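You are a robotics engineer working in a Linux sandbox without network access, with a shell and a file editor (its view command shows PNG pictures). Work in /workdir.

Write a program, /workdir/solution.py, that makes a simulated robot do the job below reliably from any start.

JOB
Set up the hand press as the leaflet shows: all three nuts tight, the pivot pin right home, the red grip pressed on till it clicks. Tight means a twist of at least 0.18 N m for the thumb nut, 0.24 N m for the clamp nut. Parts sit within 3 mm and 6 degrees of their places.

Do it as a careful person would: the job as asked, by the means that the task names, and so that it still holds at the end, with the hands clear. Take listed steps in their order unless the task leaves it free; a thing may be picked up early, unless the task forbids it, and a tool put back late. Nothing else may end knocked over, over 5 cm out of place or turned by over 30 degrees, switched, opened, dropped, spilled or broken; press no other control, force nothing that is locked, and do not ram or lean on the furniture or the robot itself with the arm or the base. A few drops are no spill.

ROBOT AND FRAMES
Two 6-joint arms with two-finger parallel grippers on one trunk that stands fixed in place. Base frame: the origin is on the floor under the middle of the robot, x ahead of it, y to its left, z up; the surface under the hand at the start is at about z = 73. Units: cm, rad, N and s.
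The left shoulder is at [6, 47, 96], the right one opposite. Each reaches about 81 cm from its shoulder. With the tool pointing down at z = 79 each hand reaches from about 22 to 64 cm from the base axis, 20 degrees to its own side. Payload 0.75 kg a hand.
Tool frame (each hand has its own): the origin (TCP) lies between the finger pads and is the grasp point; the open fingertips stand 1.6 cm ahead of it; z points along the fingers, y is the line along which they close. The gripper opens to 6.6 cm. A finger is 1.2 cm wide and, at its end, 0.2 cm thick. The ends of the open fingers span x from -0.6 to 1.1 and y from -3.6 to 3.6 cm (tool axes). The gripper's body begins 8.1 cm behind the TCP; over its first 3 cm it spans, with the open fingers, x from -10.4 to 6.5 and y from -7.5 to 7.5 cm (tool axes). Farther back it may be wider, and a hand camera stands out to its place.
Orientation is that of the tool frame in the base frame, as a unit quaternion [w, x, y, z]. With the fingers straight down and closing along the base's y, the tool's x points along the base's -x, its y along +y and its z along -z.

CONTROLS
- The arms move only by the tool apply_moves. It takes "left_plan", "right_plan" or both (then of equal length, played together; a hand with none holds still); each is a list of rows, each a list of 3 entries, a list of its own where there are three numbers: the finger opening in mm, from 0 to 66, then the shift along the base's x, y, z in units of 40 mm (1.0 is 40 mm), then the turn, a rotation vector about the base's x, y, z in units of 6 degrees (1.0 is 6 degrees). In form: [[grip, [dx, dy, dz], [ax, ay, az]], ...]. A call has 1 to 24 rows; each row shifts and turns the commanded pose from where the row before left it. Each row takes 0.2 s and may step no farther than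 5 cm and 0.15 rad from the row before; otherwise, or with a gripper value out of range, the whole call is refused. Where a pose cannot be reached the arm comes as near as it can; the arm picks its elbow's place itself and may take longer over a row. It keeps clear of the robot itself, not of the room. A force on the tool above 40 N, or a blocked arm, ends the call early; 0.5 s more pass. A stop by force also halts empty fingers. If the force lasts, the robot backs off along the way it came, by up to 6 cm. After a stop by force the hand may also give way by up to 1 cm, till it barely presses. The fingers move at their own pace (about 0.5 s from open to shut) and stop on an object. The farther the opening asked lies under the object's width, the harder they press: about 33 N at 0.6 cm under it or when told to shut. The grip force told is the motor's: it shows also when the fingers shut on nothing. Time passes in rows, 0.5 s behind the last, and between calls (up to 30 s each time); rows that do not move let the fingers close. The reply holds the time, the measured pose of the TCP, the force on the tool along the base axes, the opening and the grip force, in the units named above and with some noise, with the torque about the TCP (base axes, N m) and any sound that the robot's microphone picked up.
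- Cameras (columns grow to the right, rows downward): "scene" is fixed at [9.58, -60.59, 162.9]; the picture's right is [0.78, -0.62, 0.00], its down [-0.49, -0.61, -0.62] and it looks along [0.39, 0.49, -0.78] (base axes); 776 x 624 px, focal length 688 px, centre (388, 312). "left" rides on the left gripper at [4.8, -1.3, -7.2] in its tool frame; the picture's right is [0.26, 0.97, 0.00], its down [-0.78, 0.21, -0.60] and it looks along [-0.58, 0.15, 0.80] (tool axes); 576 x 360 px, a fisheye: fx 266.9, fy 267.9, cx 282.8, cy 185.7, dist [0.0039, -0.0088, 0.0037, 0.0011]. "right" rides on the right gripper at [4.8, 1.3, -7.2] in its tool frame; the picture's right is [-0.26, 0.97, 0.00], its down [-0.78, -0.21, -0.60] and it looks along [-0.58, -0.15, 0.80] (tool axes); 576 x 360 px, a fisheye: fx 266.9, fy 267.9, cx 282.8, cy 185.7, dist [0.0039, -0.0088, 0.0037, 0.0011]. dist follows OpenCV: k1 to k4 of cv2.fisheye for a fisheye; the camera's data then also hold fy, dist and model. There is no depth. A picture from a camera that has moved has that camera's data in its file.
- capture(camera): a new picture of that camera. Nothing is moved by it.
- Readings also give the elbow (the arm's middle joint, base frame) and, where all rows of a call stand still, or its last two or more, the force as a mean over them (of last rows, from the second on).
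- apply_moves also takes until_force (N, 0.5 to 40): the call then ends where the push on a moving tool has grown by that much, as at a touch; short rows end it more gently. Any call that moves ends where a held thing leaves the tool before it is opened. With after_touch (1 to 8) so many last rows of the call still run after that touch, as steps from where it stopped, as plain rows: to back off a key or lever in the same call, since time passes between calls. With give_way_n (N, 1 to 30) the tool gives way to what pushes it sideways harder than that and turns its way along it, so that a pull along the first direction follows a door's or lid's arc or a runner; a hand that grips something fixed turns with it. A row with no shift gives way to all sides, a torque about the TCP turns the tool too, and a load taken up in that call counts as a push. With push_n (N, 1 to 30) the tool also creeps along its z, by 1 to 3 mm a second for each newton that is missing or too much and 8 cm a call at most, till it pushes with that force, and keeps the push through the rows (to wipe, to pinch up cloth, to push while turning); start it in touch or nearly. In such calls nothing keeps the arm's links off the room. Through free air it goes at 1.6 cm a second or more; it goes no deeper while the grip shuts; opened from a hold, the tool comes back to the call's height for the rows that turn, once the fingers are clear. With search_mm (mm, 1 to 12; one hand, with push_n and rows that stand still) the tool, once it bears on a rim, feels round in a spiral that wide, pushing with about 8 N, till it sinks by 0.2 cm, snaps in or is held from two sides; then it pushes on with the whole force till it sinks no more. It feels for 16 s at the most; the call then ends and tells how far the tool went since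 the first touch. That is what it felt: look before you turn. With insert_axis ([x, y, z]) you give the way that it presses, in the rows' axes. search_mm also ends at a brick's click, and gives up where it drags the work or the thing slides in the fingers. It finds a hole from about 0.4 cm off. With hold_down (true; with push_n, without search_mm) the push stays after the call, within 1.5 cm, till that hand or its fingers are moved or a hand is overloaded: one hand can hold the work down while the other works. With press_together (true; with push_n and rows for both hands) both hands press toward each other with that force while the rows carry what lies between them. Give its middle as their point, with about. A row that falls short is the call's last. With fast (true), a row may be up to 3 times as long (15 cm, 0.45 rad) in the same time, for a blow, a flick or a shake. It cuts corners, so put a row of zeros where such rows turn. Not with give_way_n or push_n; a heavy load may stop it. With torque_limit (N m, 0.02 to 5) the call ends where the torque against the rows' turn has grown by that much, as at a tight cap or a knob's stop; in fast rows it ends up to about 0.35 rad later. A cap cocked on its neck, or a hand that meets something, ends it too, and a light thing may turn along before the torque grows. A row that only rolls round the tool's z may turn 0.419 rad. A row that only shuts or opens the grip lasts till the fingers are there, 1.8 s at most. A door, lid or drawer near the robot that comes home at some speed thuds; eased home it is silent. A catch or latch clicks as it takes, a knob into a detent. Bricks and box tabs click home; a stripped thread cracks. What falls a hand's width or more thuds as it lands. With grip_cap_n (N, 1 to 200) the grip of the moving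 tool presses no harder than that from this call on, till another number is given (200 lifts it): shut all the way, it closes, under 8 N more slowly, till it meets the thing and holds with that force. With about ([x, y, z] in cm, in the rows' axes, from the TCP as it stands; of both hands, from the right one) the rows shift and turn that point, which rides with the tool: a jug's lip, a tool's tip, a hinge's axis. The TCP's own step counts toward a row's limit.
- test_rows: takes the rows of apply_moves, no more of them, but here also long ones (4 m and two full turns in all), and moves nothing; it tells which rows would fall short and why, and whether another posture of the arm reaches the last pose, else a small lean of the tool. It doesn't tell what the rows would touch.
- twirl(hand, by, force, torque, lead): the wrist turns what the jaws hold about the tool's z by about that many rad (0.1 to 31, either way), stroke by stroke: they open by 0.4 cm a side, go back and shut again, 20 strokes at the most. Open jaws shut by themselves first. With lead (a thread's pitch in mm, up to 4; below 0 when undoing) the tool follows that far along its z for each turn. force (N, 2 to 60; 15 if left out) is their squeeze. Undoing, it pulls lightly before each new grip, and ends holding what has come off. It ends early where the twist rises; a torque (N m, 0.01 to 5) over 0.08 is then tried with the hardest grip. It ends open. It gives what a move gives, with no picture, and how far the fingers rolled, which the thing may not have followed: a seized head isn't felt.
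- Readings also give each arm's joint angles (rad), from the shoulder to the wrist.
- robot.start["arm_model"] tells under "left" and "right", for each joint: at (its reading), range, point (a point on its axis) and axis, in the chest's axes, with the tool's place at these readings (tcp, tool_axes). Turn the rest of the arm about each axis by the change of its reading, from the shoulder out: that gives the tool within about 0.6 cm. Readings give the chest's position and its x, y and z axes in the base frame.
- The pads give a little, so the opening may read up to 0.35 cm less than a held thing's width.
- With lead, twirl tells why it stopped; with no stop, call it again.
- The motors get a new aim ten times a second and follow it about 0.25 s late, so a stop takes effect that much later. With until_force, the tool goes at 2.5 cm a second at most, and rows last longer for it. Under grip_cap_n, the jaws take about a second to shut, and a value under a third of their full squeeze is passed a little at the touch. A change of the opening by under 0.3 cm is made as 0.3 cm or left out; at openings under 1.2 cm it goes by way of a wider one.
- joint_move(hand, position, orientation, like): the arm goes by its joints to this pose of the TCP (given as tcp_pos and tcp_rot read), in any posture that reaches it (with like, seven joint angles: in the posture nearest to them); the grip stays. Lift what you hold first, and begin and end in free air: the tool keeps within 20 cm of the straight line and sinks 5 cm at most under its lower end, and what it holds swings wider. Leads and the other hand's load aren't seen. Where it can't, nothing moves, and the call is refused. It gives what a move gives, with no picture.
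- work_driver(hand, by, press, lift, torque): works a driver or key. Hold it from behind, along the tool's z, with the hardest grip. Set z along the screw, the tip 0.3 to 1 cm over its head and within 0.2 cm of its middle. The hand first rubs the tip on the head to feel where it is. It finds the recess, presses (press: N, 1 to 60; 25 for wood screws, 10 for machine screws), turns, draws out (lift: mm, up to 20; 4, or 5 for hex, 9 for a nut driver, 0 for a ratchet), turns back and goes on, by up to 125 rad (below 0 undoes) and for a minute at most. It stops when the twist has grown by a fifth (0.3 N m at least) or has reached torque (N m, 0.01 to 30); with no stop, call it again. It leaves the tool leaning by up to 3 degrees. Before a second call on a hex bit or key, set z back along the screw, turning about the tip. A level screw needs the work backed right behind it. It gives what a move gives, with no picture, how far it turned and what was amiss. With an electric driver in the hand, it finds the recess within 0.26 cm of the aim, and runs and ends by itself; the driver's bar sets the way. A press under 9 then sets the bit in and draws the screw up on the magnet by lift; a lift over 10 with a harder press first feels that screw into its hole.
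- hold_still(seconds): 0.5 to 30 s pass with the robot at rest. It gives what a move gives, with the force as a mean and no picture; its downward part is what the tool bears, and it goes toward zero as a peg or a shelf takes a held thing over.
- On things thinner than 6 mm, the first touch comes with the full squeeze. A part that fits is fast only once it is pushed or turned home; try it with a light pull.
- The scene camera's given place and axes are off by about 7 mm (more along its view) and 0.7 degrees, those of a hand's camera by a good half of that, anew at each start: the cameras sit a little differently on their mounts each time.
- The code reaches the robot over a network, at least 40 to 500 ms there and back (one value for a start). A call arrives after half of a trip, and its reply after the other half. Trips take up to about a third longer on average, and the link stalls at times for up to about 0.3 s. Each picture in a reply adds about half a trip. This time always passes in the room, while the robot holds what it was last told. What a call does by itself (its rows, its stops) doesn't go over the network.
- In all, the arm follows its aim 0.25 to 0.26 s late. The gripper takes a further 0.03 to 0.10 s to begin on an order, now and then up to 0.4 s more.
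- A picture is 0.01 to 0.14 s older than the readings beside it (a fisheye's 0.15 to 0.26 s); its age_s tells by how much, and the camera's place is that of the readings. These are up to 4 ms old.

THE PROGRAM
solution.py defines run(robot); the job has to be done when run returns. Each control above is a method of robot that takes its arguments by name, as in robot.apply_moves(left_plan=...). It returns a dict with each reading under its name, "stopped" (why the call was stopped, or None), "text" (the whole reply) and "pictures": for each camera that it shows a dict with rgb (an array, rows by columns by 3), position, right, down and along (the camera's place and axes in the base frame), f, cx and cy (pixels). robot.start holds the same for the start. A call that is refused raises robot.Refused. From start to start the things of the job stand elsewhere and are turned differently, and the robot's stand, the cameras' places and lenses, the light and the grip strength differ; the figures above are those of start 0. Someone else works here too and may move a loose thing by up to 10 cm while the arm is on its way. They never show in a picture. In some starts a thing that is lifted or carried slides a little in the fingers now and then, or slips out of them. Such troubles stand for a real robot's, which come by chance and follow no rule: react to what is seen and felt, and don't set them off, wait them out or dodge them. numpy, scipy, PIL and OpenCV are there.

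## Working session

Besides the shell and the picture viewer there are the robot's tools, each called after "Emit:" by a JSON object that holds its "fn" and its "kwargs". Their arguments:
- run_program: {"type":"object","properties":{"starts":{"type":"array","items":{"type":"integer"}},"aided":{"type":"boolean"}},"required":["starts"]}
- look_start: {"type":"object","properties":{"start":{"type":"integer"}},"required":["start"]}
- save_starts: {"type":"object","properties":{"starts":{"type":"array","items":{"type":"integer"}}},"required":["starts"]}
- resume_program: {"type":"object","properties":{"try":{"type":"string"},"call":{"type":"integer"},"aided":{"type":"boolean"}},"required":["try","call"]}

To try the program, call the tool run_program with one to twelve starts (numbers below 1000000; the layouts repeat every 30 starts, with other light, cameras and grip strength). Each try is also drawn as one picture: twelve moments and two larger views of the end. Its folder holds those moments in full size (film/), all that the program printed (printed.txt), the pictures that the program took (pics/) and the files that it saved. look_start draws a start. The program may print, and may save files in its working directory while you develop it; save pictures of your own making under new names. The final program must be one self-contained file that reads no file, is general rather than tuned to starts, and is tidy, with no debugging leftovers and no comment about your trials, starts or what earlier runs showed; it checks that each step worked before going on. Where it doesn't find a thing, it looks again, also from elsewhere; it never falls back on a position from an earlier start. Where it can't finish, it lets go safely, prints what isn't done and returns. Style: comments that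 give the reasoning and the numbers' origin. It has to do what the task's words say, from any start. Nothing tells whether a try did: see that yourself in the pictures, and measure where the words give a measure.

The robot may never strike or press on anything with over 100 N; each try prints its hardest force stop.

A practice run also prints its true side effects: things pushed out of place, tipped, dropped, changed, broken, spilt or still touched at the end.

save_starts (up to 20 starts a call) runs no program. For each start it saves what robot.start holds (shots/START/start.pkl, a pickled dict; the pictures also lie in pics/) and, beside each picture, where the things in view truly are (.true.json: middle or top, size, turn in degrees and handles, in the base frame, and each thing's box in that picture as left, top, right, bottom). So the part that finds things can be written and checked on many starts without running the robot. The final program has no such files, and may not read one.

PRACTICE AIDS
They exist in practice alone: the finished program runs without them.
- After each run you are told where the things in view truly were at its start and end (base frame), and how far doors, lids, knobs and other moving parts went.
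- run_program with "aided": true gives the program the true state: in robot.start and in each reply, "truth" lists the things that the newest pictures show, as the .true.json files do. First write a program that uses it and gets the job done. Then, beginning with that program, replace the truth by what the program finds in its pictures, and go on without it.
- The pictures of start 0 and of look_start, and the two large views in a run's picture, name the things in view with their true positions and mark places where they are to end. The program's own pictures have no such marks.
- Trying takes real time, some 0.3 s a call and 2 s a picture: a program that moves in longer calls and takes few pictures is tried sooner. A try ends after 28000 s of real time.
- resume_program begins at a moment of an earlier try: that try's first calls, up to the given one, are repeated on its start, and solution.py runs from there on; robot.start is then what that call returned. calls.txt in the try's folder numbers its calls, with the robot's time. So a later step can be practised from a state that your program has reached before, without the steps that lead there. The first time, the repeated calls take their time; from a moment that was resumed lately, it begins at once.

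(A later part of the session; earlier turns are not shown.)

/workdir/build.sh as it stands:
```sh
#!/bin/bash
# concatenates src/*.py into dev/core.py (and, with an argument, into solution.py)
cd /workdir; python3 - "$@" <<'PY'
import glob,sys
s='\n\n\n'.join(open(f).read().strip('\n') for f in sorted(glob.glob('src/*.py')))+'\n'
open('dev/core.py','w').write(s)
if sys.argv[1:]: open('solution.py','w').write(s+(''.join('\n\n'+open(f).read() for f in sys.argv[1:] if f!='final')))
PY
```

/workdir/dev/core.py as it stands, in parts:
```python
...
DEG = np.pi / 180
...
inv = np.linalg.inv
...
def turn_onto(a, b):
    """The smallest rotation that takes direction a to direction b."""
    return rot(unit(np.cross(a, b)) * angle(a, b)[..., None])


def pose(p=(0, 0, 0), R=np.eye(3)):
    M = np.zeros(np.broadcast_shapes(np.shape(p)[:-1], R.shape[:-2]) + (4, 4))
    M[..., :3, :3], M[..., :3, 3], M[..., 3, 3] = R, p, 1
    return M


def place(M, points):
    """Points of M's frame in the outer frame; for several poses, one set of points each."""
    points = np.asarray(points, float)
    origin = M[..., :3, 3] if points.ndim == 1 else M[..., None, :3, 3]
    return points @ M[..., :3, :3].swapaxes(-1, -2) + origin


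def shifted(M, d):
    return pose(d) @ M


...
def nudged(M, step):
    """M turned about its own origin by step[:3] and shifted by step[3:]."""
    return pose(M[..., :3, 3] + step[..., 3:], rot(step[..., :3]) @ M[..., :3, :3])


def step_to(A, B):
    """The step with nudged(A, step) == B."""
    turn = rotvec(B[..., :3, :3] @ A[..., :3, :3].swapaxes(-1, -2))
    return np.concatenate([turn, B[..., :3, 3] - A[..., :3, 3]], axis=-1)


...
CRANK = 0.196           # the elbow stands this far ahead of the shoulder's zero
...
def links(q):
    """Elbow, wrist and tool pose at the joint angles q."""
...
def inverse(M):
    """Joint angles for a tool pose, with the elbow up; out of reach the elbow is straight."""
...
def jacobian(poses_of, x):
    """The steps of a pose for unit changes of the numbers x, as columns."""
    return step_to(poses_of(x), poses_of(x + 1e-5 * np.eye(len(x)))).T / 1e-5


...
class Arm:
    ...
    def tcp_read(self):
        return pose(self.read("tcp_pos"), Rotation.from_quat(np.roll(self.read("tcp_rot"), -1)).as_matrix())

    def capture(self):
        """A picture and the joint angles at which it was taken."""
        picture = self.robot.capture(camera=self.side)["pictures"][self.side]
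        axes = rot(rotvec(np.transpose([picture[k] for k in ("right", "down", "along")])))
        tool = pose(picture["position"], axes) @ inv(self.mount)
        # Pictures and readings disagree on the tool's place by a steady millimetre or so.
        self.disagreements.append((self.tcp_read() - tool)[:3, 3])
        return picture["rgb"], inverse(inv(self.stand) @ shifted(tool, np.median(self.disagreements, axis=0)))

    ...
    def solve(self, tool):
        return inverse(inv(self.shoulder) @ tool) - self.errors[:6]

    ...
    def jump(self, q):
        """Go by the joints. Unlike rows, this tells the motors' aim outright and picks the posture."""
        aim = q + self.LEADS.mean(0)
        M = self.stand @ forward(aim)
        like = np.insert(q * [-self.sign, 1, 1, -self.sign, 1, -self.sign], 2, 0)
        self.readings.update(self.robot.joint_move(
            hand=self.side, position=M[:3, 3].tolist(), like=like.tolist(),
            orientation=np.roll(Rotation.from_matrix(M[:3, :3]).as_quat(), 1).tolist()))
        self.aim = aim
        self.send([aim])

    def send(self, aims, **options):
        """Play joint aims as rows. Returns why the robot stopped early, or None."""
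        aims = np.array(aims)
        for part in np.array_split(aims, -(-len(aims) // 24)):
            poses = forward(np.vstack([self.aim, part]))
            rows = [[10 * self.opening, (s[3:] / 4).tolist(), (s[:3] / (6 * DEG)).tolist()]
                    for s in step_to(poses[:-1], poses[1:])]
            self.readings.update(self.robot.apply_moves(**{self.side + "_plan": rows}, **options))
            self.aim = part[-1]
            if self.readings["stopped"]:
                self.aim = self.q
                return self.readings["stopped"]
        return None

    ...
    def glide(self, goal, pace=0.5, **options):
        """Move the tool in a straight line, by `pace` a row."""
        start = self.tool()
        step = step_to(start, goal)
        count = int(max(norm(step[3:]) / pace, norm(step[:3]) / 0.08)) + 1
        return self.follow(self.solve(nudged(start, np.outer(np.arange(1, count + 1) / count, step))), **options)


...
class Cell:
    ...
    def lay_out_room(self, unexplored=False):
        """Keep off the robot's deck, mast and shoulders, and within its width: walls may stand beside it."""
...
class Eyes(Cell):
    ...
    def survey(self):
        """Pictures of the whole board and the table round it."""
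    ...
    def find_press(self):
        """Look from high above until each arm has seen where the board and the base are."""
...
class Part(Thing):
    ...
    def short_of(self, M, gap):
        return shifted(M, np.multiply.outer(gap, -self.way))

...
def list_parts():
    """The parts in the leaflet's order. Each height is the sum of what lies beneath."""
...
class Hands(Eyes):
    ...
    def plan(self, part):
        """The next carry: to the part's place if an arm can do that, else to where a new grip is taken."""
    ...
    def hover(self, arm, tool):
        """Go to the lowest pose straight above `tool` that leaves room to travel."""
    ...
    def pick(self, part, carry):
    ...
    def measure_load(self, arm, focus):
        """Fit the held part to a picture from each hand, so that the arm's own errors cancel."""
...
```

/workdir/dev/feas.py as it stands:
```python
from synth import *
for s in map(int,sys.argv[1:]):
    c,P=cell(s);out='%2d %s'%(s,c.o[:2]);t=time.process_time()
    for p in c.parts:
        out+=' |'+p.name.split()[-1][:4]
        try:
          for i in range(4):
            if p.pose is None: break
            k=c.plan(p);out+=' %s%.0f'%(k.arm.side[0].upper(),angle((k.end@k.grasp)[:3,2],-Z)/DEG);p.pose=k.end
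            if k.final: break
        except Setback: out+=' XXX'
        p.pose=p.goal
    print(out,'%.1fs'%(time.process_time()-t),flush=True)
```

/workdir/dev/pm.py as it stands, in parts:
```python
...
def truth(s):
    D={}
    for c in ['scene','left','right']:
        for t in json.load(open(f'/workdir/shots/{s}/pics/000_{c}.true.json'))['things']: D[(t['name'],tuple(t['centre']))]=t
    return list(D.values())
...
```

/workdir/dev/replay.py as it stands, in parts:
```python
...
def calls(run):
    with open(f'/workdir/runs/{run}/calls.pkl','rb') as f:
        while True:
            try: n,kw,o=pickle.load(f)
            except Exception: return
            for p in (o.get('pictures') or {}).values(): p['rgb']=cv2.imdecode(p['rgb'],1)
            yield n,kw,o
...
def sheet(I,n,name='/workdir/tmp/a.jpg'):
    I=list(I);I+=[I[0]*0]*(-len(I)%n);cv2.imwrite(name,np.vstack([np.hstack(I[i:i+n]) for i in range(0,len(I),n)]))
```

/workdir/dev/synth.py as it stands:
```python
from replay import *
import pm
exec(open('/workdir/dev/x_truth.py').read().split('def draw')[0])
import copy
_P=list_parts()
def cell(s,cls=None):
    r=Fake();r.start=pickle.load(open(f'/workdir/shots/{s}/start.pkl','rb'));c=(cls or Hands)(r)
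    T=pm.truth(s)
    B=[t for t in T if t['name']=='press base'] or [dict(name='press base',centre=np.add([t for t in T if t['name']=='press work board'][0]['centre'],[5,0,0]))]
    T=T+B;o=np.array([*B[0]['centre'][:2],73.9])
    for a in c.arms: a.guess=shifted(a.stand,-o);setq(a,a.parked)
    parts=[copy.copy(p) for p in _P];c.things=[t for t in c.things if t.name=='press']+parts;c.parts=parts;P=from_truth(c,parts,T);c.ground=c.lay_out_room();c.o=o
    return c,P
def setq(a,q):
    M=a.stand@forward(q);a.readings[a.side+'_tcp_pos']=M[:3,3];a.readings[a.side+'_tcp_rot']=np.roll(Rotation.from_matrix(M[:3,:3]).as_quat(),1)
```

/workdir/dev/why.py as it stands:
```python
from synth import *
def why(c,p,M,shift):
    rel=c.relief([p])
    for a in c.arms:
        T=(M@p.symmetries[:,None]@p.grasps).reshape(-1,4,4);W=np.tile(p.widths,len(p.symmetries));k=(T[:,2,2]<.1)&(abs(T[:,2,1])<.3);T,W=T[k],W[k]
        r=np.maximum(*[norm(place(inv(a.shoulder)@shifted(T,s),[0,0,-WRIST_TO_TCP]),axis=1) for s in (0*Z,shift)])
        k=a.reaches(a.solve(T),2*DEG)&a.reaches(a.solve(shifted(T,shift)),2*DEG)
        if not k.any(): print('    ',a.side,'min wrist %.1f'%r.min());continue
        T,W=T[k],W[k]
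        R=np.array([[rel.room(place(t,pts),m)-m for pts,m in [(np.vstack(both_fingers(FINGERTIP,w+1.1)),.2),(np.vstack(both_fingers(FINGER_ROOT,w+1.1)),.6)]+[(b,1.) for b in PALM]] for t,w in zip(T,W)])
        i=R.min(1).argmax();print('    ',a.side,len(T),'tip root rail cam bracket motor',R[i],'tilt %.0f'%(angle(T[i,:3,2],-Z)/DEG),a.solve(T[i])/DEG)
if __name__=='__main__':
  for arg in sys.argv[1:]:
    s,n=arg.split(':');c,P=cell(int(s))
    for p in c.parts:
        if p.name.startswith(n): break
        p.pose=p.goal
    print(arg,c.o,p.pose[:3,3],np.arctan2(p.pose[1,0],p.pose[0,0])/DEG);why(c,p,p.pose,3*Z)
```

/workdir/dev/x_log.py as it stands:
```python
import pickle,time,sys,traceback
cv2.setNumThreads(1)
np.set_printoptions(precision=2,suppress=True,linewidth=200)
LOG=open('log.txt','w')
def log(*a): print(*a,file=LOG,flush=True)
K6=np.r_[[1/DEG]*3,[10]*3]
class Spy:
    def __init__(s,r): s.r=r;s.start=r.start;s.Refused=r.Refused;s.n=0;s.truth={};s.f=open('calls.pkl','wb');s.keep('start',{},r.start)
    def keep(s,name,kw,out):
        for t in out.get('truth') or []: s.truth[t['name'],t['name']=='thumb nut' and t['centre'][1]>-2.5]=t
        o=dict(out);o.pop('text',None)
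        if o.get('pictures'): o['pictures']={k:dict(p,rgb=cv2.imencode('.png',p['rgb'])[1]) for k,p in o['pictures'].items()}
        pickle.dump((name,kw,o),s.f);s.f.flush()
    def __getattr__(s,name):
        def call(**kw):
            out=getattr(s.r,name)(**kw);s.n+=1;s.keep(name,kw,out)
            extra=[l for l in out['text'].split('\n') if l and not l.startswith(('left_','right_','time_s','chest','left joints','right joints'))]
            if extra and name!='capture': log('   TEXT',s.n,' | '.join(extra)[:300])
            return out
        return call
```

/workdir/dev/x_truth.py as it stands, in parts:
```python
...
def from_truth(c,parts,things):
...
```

View /workdir/tmp/a.jpg

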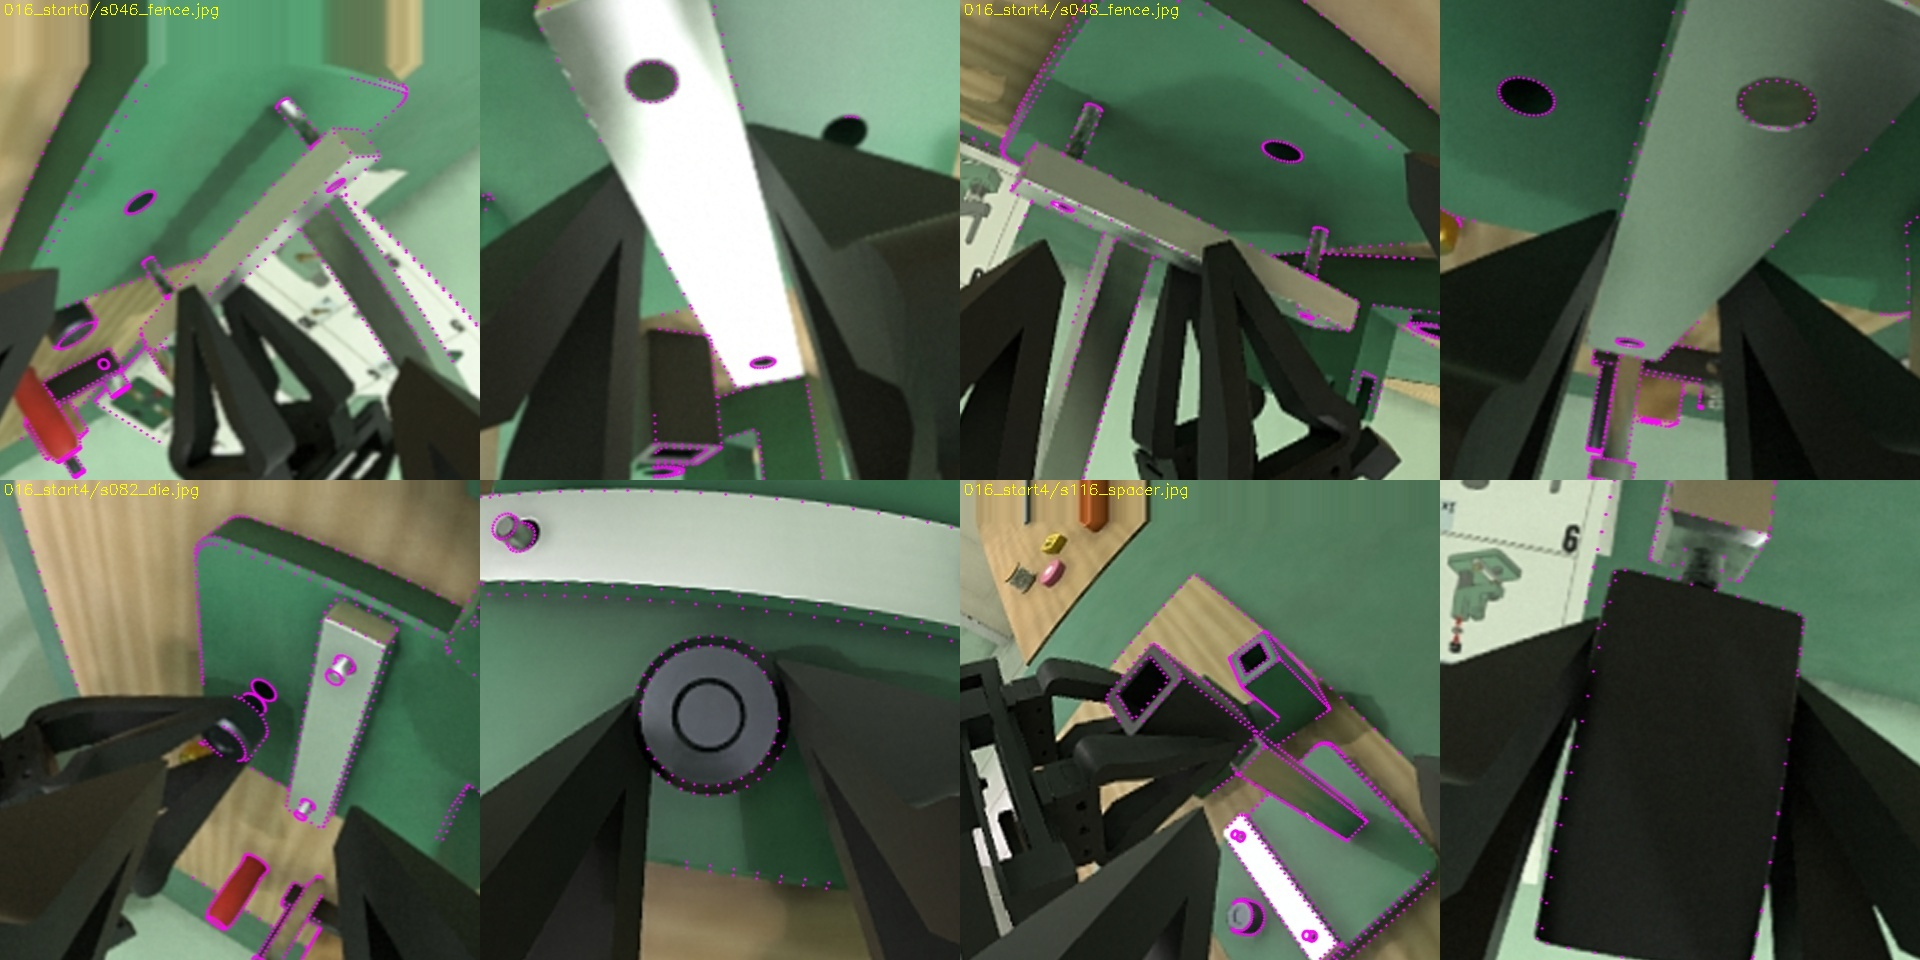

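```bash
cd /workdir
cat > dev/track.py <<'E'
from replay import *
def track(run):
    """per arm: list of (commanded poses of rows (shoulder frame), q after, wrench after, time, kw)"""
    out={'left':[],'right':[]};cmd={}
    for i,(n,kw,o) in enumerate(calls(run)):
        for s in out:
            S=inv(pose([6,47 if s=='left' else -47,96]))
            if n=='joint_move' and kw['hand']==s: cmd[s]=S@pose(kw['position'],Rotation.from_quat(np.roll(kw['orientation'],-1)).as_matrix());rows=[cmd[s]]
            elif n=='apply_moves' and s+'_plan' in kw:
                rows=[cmd[s]]
                for g,d,r in kw[s+'_plan']: rows.append(nudged(rows[-1],np.r_[np.array(r)*6*DEG,np.array(d)*4]))
                cmd[s]=rows[-1]
            else: continue
            M=S@pose(o[s+'_tcp_pos'],Rotation.from_quat(np.roll(o[s+'_tcp_rot'],-1)).as_matrix())
            if o['stopped']: cmd[s]=M
            q=inverse(M);J=jacobian(forward,q);tau=-J.T@np.r_[o[s+'_ft_torque'],np.array(o[s+'_wrist_force'])/100]
            out[s].append(dict(i=i,rows=np.array(rows),q=q,M=M,tau=tau,t=o['time_s'],kw=kw,aim=inverse(cmd[s]),F=np.array(o[s+'_wrist_force'])))
    return out
def plot(series,name='/workdir/tmp/a.jpg',n=3,line=False):
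    I=[]
    for title,sets in series:
        im=np.full((400,600,3),255,np.uint8);A=np.vstack([np.c_[x,y] for x,y in sets]);lo,hi=A.min(0),A.max(0)+1e-9
        f=lambda P:((P-lo)/(hi-lo)*[540,-350]+[50,375]).astype(int)
        for k in range(2):
            st=10**np.floor(np.log10((hi-lo)[k]/2.5));st*=(1 if (hi-lo)[k]/st<10 else 2)
            for v in np.arange(np.ceil(lo[k]/st),hi[k]/st)*st:
                a,b=lo.copy(),hi.copy();a[k]=b[k]=v;cv2.line(im,f(a),f(b),(225,)*3);cv2.putText(im,'%g'%round(v,4),f(a)+([0,15] if k==0 else [-45,0]),0,.4,(0,0,0))
        for (x,y),col in zip(sets,itertools.cycle([(255,0,0),(0,0,255),(0,150,0),(200,0,200),(0,150,200),(0,0,0)])):
            P=f(np.c_[x,y])
            for p in P: cv2.circle(im,p,2,col,-1)
            if line: cv2.polylines(im,[P],False,col)
        cv2.putText(im,title,(60,15),0,.5,(0,0,0));I.append(im)
    sheet(I,n,name)
E
./py - <<'E'
from track import *
T=[v for r in('016_start0','016_start4') for v in track(r).values()]
plot([('J%d lag deg vs tau'%(j+1),[(np.array([(e['aim']-e['q'])[j]/DEG for e in t]),np.array([e['tau'][j] for e in t])) for t in T]) for j in range(6)])
E
```

```text
(no output)
```

View /workdir/tmp/a.jpg

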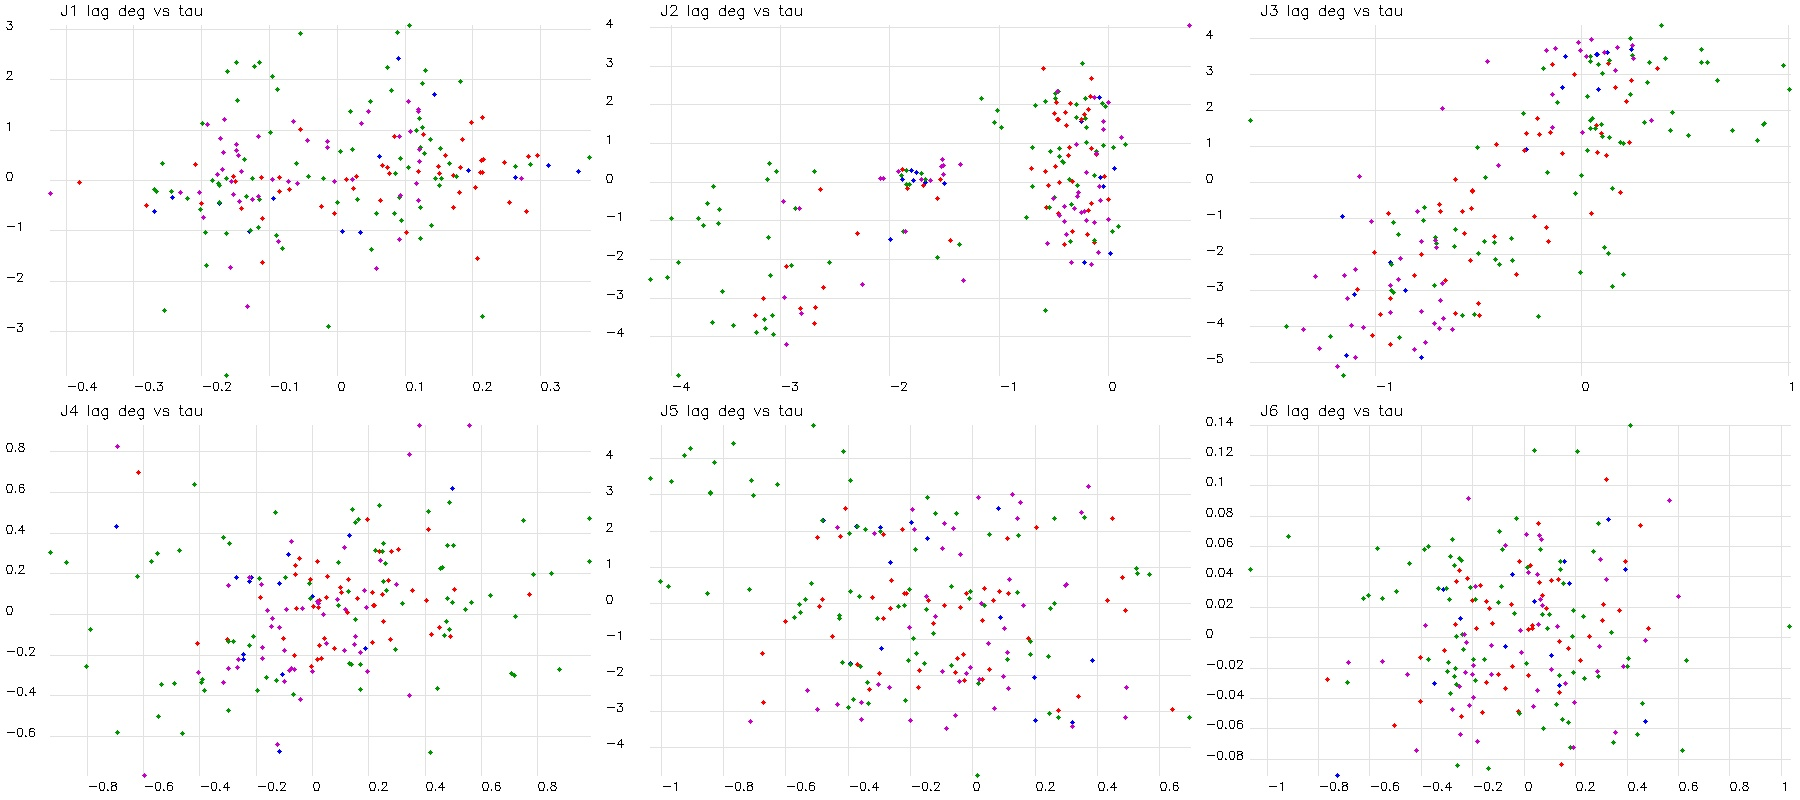

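```bash
cd /workdir && cat > dev/x_sweep.py <<'E'
def sweep(c):
    a=c.arms[1];a.jump(a.parked);out={}
    q0=np.array([40,35,55,0,45,0])*DEG;a.jump(q0);base=a.aim.copy()
    for j,step,n in((0,.025,26),(4,.05,26),(3,.05,26),(2,.05,26)):
        for dither in(0,1):
            a.send([base-np.eye(6)[j]*2*DEG,base-np.eye(6)[j]*DEG,base]);R=[]
            for k in list(range(n//2))+list(range(n//2,-n//4,-1)):
                aim=base+np.eye(6)[j]*k*step*DEG;d=np.eye(6)[5]*1.5*DEG*dither
                a.send([aim+d,aim]);R.append(np.r_[k*step,(a.q-q0)/DEG,a.tcp_read()[:3,3]])
            out[j,dither]=np.array(R)
    pickle.dump(out,open('sweep.pkl','wb'))
def run(robot):
    c=Hands(Spy(robot))
    if robot.start['left_tcp_pos'][0]==28.06 or abs(robot.start['left_tcp_pos'][1]-7.43)<.1: return sweep(c)
    c.find_press();V=c.survey()
    parts=list_parts();c.things+=parts;P=from_truth(c,parts,list(c.robot.truth.values()));c.ground=c.lay_out_room()
    p=P['die'];top=p.standoff
    carry=c.plan(p);a=carry.arm
    c.pick(p,carry)
    at=lambda gap:p.short_of(carry.end,gap)@inv(a.in_hand)
    c.hover(a,at(top));a.glide(at(top))
    focus=place(p.short_of(carry.end,p.entry+.5),p.shape.points)
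    for off,mm,push in((X*.15,3,5),(Y*.15,5,5),(-X*.15,5,3),(-Y*.15,8,3)):
        a.glide(at(top));before=a.in_hand
        views,e=c.measure_load(a,focus);log('measured',e.support,step_to(before,a.in_hand)*K6)
        carry.end=pose(carry.end[:3,3],turn_onto(p.pose[:3,2],carry.end[:3,2])@p.pose[:3,:3]);E=p.short_of(carry.end,p.entry)
        for g in (0.9,0.6,0.3): a.glide(shifted(at(p.entry+g),off),pace=.2);st(a,'g%.2f'%g,E)
        a.send([a.aim]*3,push_n=push,search_mm=mm,insert_axis=[0,0,-1]);st(a,'search',E)
        a.send([a.aim-np.eye(6)[1]*4*DEG]);st(a,'up',E)
        a.jump(a.solve(at(top+2)))
E
./build.sh dev/x_log.py dev/x_truth.py dev/x_sweep.py
```

```text
(no output)
```

Emit:
{"fn": "run_program", "kwargs": {"starts": [0,4], "aided": true}}

```text
start 0: the program ran to its end; ended at 328 s after 276 calls; force stops 0; side effects: none; picture: runs/017_start0/film.png
truly, at the start (base frame, cm): lower die middle [46.7, -17.2, 75.1], turned 100.0 degrees; guide fence middle [31.4, -1.8, 74.5], turned 38.0 degrees; square spacer middle [54.0, 5.8, 76.6], turned -37.0 degrees; press head middle [53.7, 15.6, 78.2], turned 112.0 degrees; thick washer middle [34.5, 8.5, 74.9], turned -90.0 degrees; return spring middle [62.1, -39.2, 75.0], turned 162.0 degrees; press ram middle [61.8, -30.6, 78.5], turned -141.0 degrees; press lever middle [53.3, -31.8, 77.6], turned -85.0 degrees; pivot pin middle [34.5, -36.1, 75.5], turned -44.0 degrees; thumb nut middle [40.9, 11.2, 74.5], turned 126.0 degrees; thumb nut middle [41.6, -25.5, 74.5], turned 13.0 degrees; clamp nut middle [30.5, 27.4, 74.9], turned -167.0 degrees; lever grip middle [47.8, -27.4, 77.1], turned 4.0 degrees; press base middle [50.5, -7.5, 82.5], turned -90.0 degrees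; press work board middle [45.5, -7.5, 75.4], turned -90.0 degrees; leaflet middle [77.8, -33.0, 86.3], turned -91.0 degrees
truly, at the end (base frame, cm): lower die middle [46.7, -17.2, 75.1], turned 100.0 degrees; guide fence middle [31.4, -1.8, 74.5], turned 38.0 degrees; square spacer middle [54.0, 5.8, 76.6], turned -37.0 degrees; press head middle [53.7, 15.6, 78.2], turned 112.0 degrees; thick washer middle [34.5, 8.5, 74.9], turned -90.0 degrees; return spring middle [62.1, -39.2, 75.0], turned 162.0 degrees; press ram middle [61.8, -30.6, 78.5], turned -141.0 degrees; press lever middle [53.3, -31.8, 77.6], turned -85.0 degrees; pivot pin middle [34.5, -36.1, 75.5], turned -44.0 degrees; thumb nut middle [40.9, 11.2, 74.5], turned 126.0 degrees; thumb nut middle [41.6, -25.5, 74.5], turned 13.0 degrees; clamp nut middle [30.5, 27.4, 74.9], turned -167.0 degrees; lever grip middle [47.8, -27.4, 77.1], turned 4.0 degrees; press base middle [50.5, -7.5, 82.5], turned -90.0 degrees; press work board middle [45.5, -7.5, 75.4], turned -90.0 degrees; leaflet middle [77.8, -33.0, 86.3], turned -91.0 degrees

start 4: the program ran to its end; ended at 165 s after 92 calls; force stops 0; side effects: press die is still touched; picture: runs/017_start4/film.png
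truly, at the start (base frame, cm): lower die middle [29.1, -30.6, 75.1], turned -149.0 degrees; guide fence middle [31.5, -2.2, 74.5], turned 153.0 degrees; square spacer middle [54.1, 33.1, 76.6], turned 132.0 degrees; press head middle [54.4, 15.8, 78.2], turned -104.0 degrees; thick washer middle [34.5, 18.5, 74.9], turned -90.0 degrees; return spring middle [59.2, -30.1, 75.0], turned 68.0 degrees; press ram middle [50.8, -18.0, 78.5], turned 167.0 degrees; press lever middle [53.3, -21.8, 77.6], turned -85.0 degrees; pivot pin middle [34.5, -26.1, 75.5], turned -44.0 degrees; thumb nut middle [38.5, 13.5, 74.5], turned -73.0 degrees; thumb nut middle [40.4, -9.3, 74.5], turned 56.0 degrees; clamp nut middle [36.0, 36.5, 74.9], turned -154.0 degrees; lever grip middle [45.1, -22.3, 77.1], turned 67.0 degrees; press work board middle [45.5, 2.5, 75.4], turned -90.0 degrees; press base middle [50.5, 2.5, 82.5], turned -90.0 degrees
truly, at the end (base frame, cm): lower die middle [45.3, 2.1, 78.3], turned -75.0 degrees; guide fence middle [31.5, -2.2, 74.5], turned 153.0 degrees; square spacer middle [54.1, 33.1, 76.6], turned 132.0 degrees; press head middle [54.4, 15.8, 78.2], turned -104.0 degrees; thick washer middle [34.5, 18.5, 74.9], turned -90.0 degrees; return spring middle [59.2, -30.1, 75.0], turned 68.0 degrees; press ram middle [50.8, -18.0, 78.5], turned 167.0 degrees; press lever middle [53.3, -21.8, 77.6], turned -85.0 degrees; pivot pin middle [34.5, -26.1, 75.5], turned -36.0 degrees; thumb nut middle [38.5, 13.5, 74.5], turned -73.0 degrees; thumb nut middle [40.4, -9.3, 74.5], turned 56.0 degrees; clamp nut middle [36.0, 36.5, 74.9], turned -154.0 degrees; lever grip middle [45.1, -22.3, 77.1], turned 67.0 degrees; press work board middle [45.5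, 2.5, 75.4], turned -90.0 degrees; press base middle [50.5, 2.5, 82.5], turned -90.0 degrees; leaflet middle [77.3, -21.8, 86.3], turned -90.0 degrees
```

```bash
cd /workdir && ./lg runs/017_start4/log.txt | sed 's/ T \[[^]]*\]//'; ./py - <<'E'
from track import *
D=pickle.load(open('/workdir/runs/017_start0/sweep.pkl','rb'))
J=jacobian(forward,np.array([40,35,55,0,45,0])*DEG)[3:]
plot([('J%d'%(j+1),[(D[j,d][:,0],D[j,d][:,1+j]) for d in(0,1)]) for j in(0,4,3,2)],n=2,line=True)
E
```

```text
measured 0.86 [-0.59 0.72 0.18 0.01 0.31 -0.81]
 50 96 g0.90 r err [0.09 0.05 -0.04 2.16 0.07 7.22] F [12.1 14.9 -4.5] w 2.46 27.8 lag [0.15 -2.62 -0.14 -0.24 0.06 0.24] 
 51 97 g0.60 r err [-0.32 0.1 -0.09 0.9 -0.87 4.81] F [-6.5 -7.7 1.7] w 2.46 27.9 lag [0.1 -0.63 -0.1 0. -0.2 -0.02] 
 52 98 g0.30 r err [0.2 0.1 -0.14 0.67 0.71 4.03] F [-0.3 2.1 3.2] w 2.46 28.1 lag [-0.13 -0.47 -0.23 -0.11 -0.13 -0.02] 
 TEXT 53 the right tool went since the first touch: [-0.09, -0.09, -0.97] | stopped in row 3 (right hand): it sank and bears again, or is held from two sides; the commanded pose is now the measured one
 53 103 search r err [0.99 -0.36 -0.08 0.57 0.8 -11.38] F [-1.1 -1.4 1.] w 2.46 28.3 lag [0. 0. 0. 0. 0. 0.] stopped in row 3 (right hand): it sank and bears again, or is held from two sides; the commanded pose is now the measured one
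 54 104 up r err [1.68 -0.94 -0.06 2.82 3.77 2.9] F [-0.6 -1.5 -6.6] w 2.46 28.3 lag [-0.02 -2.76 0.22 0.03 -0.56 0.01] 
measured 0.87 [0.63 3.87 -0.29 1.38 -0.16 -1.14]
 62 117 g0.90 r err [-0.09 0.17 -0.17 0.31 1.27 5.12] F [12.6 16.4 -5.4] w 2.46 28.2 lag [-0.09 -3.12 0.14 0.07 -0.55 -0.18] 
 63 118 g0.60 r err [-0.03 -0.08 0.05 0.37 1.48 6.51] F [12.8 15.5 -6.6] w 2.46 28.2 lag [0.15 -3.1 0.19 0.08 -0.6 -0.15] 
 64 119 g0.30 r err [-0.08 0.05 -0.11 -1.46 1.53 2.31] F [1. 0.6 3.1] w 2.46 28.0 lag [0. -0.53 -0.03 0.31 -0.53 -0.44] 
 TEXT 65 the right tool went since the first touch: [-0.01, -0.12, -1.0] | stopped in row 3 (right hand): it sank and bears again, or is held from two sides; the commanded pose is now the measured one
 65 124 search r err [0.95 -0.82 -0.26 0.24 1.07 -11.14] F [-1.7 -3.5 1.9] w 2.46 27.9 lag [0. 0. 0. 0. 0. 0.] stopped in row 3 (right hand): it sank and bears again, or is held from two sides; the commanded pose is now the measured one
 66 125 up r err [1.59 -1.56 -0.29 2.97 3.19 4.14] F [0.7 -0.3 -7.4] w 2.46 28.2 lag [0.01 -2.53 -0.03 0.3 -0.49 -0.17] 
measured 0.88 [0.09 4.44 0.03 1.4 -0.23 -0.91]
 75 142 g0.90 r err [0.1 -0.2 0.45 -0.49 -0.42 10.97] F [11. 12.6 -5.7] w 2.46 28.2 lag [0.18 -2.85 -0.18 -0.53 -0.3 0.68] 
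 76 143 g0.60 r err [-0.06 -0.32 -0.27 -0.24 0.76 6.2] F [-10.2 -14.6 1.6] w 2.46 27.1 lag [0.07 -0.7 -0.51 0.52 -0.33 -0.42] 
 77 144 g0.30 r err [0.1 -0.29 0.03 -0.74 1.07 4.53] F [0.3 0.7 3.1] w 2.46 27.8 lag [-0.12 -0.67 -0.02 0.45 -0.27 -0.33] 
 TEXT 78 the right tool went since the first touch: [-0.03, -0.03, -0.9] | stopped in row 3 (right hand): it sank and bears again, or is held from two sides; the commanded pose is now the measured one
 78 149 search r err [1.21 -0.96 -0.33 0.9 0.93 -11.18] F [2.3 3.3 1.9] w 2.46 27.1 lag [0. 0. 0. 0. 0. 0.] stopped in row 3 (right hand): it sank and bears again, or is held from two sides; the commanded pose is now the measured one
 79 150 up r err [1.51 -1.5 -0.38 2.41 2.46 -0.] F [1.8 2.5 -8.8] w 2.46 28.2 lag [-0.08 -2.89 -0. 0.68 -0.56 -0.59] 
measured 0.89 [-0.12 5.7 -0.01 1.45 0.37 -1.42]
 86 158 g0.90 r err [-0.23 0.46 -0.18 -0.28 -2.19 7.71] F [10.4 14.5 -7.] w 2.46 27.8 lag [-0.09 -3.01 0.26 0.04 -0.81 -0.18] 
 87 159 g0.60 r err [0.19 -0.36 -0.02 0.38 -1.51 6.5] F [3.6 3.6 2.5] w 2.46 27.8 lag [0.03 -0.39 -0.07 0.82 -0.23 -0.88] 
 88 160 g0.30 r err [-0.25 0.07 0.28 -1.35 -2.86 0.61] F [-9.5 -11.8 2.9] w 2.46 28.0 lag [-0.08 -0.42 -0.98 0.04 -0.08 0.16] 
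 TEXT 89 the right tool went since the first touch: [0.11, 0.12, -0.89] | stopped in row 3 (right hand): it sank and bears again, or is held from two sides; the commanded pose is now the measured one
 89 163 search r err [0.53 0.02 0.37 0.6 0.73 -10.84] F [3.1 5. 2.1] w 2.46 28.2 lag [0. 0. 0. 0. 0. 0.] stopped in row 3 (right hand): it sank and bears again, or is held from two sides; the commanded pose is now the measured one
 90 164 up r err [1.28 -0.98 0.38 3.32 3.87 6.76] F [0.3 0.1 -5.9] w 2.46 27.9 lag [-0.1 -2.26 -0.11 1.18 -0.43 -1.] 
```

View /workdir/tmp/a.jpg

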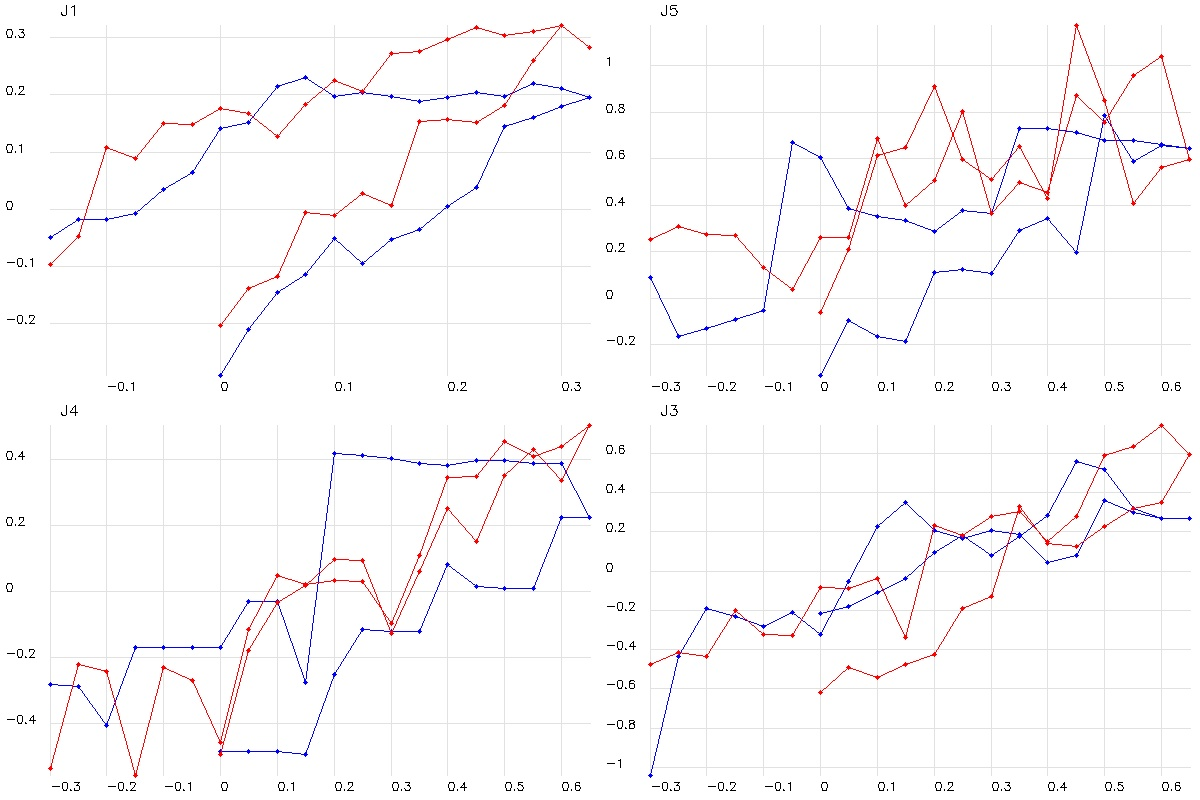

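```bash
cd /workdir
./py - <<'E'
from track import *
R=[]
for r in ['016_start0','016_start4','017_start4','015_start7']+[x.split('/')[-1] for x in glob.glob('/workdir/runs/012*')]:
  for s,t in track(r).items():
    for a,e in zip(t,t[1:]):
        if 'push_n' in e['kw'] or len(e['rows'])<3: continue
        Q=inverse(e['rows']);el,wr,M=links(e['q']);row=[np.hypot(*el[:2])*np.sign(e['q'][1]+CRANK),np.hypot(*wr[:2]),np.hypot(*M[:2,3])]
        for j in range(6):
            mv=e['q'][j]-a['q'][j];d=np.sign(mv)*(abs(mv)>.4*DEG)
            if d>0 and Q[-1,j]<Q[:,j].max()-1e-4 or d<0 and Q[-1,j]>Q[:,j].min()+1e-4: d=0
            row+=[d,(e['aim']-e['q'])[j]/DEG]
        R.append(row)
R=np.array(R);S=[]
for j in range(6):
    x=(R[:,1]+R[:,0]*.3 if j!=2 else R[:,2]*.3+R[:,1]*.7-R[:,0]) if j<3 else R[:,2]-R[:,1];sets=[]
    if j==1: x=R[:,1]
    for d in(-1,1):
        k=R[:,3+2*j]==d;y=R[k,4+2*j];sets.append((x[k],y));p=np.polyfit(x[k],y,1);print(j+1,d,k.sum(),np.median(y).round(2),y.std().round(2),p*[100,1],(y-np.polyval(p,x[k])).std().round(2))
    S.append(('J%d'%(j+1),sets))
plot(S)
E
```

```text
1 -1 60 -0.14 0.16 [-0.11 -0.11] 0.15
1 1 54 0.15 0.18 [-0.22  0.23] 0.17
2 -1 81 -1.82 0.65 [-5.86  0.15] 0.21
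2 1 98 -0.24 0.38 [-2.25  0.82] 0.32
3 -1 79 -0.8 0.47 [-2.02 -0.16] 0.47
3 1 85 0.06 0.32 [0.12 0.03] 0.32
4 -1 93 -0.19 0.46 [-1.44 -0.13] 0.45
4 1 88 0.17 0.41 [0.11 0.14] 0.41
5 -1 128 -0.22 0.31 [-0.5  -0.21] 0.31
5 1 79 0.15 0.31 [-2.    0.23] 0.29
6 -1 99 -0.21 0.36 [ 0.27 -0.18] 0.36
6 1 99 0.16 0.37 [0.95 0.12] 0.37
```

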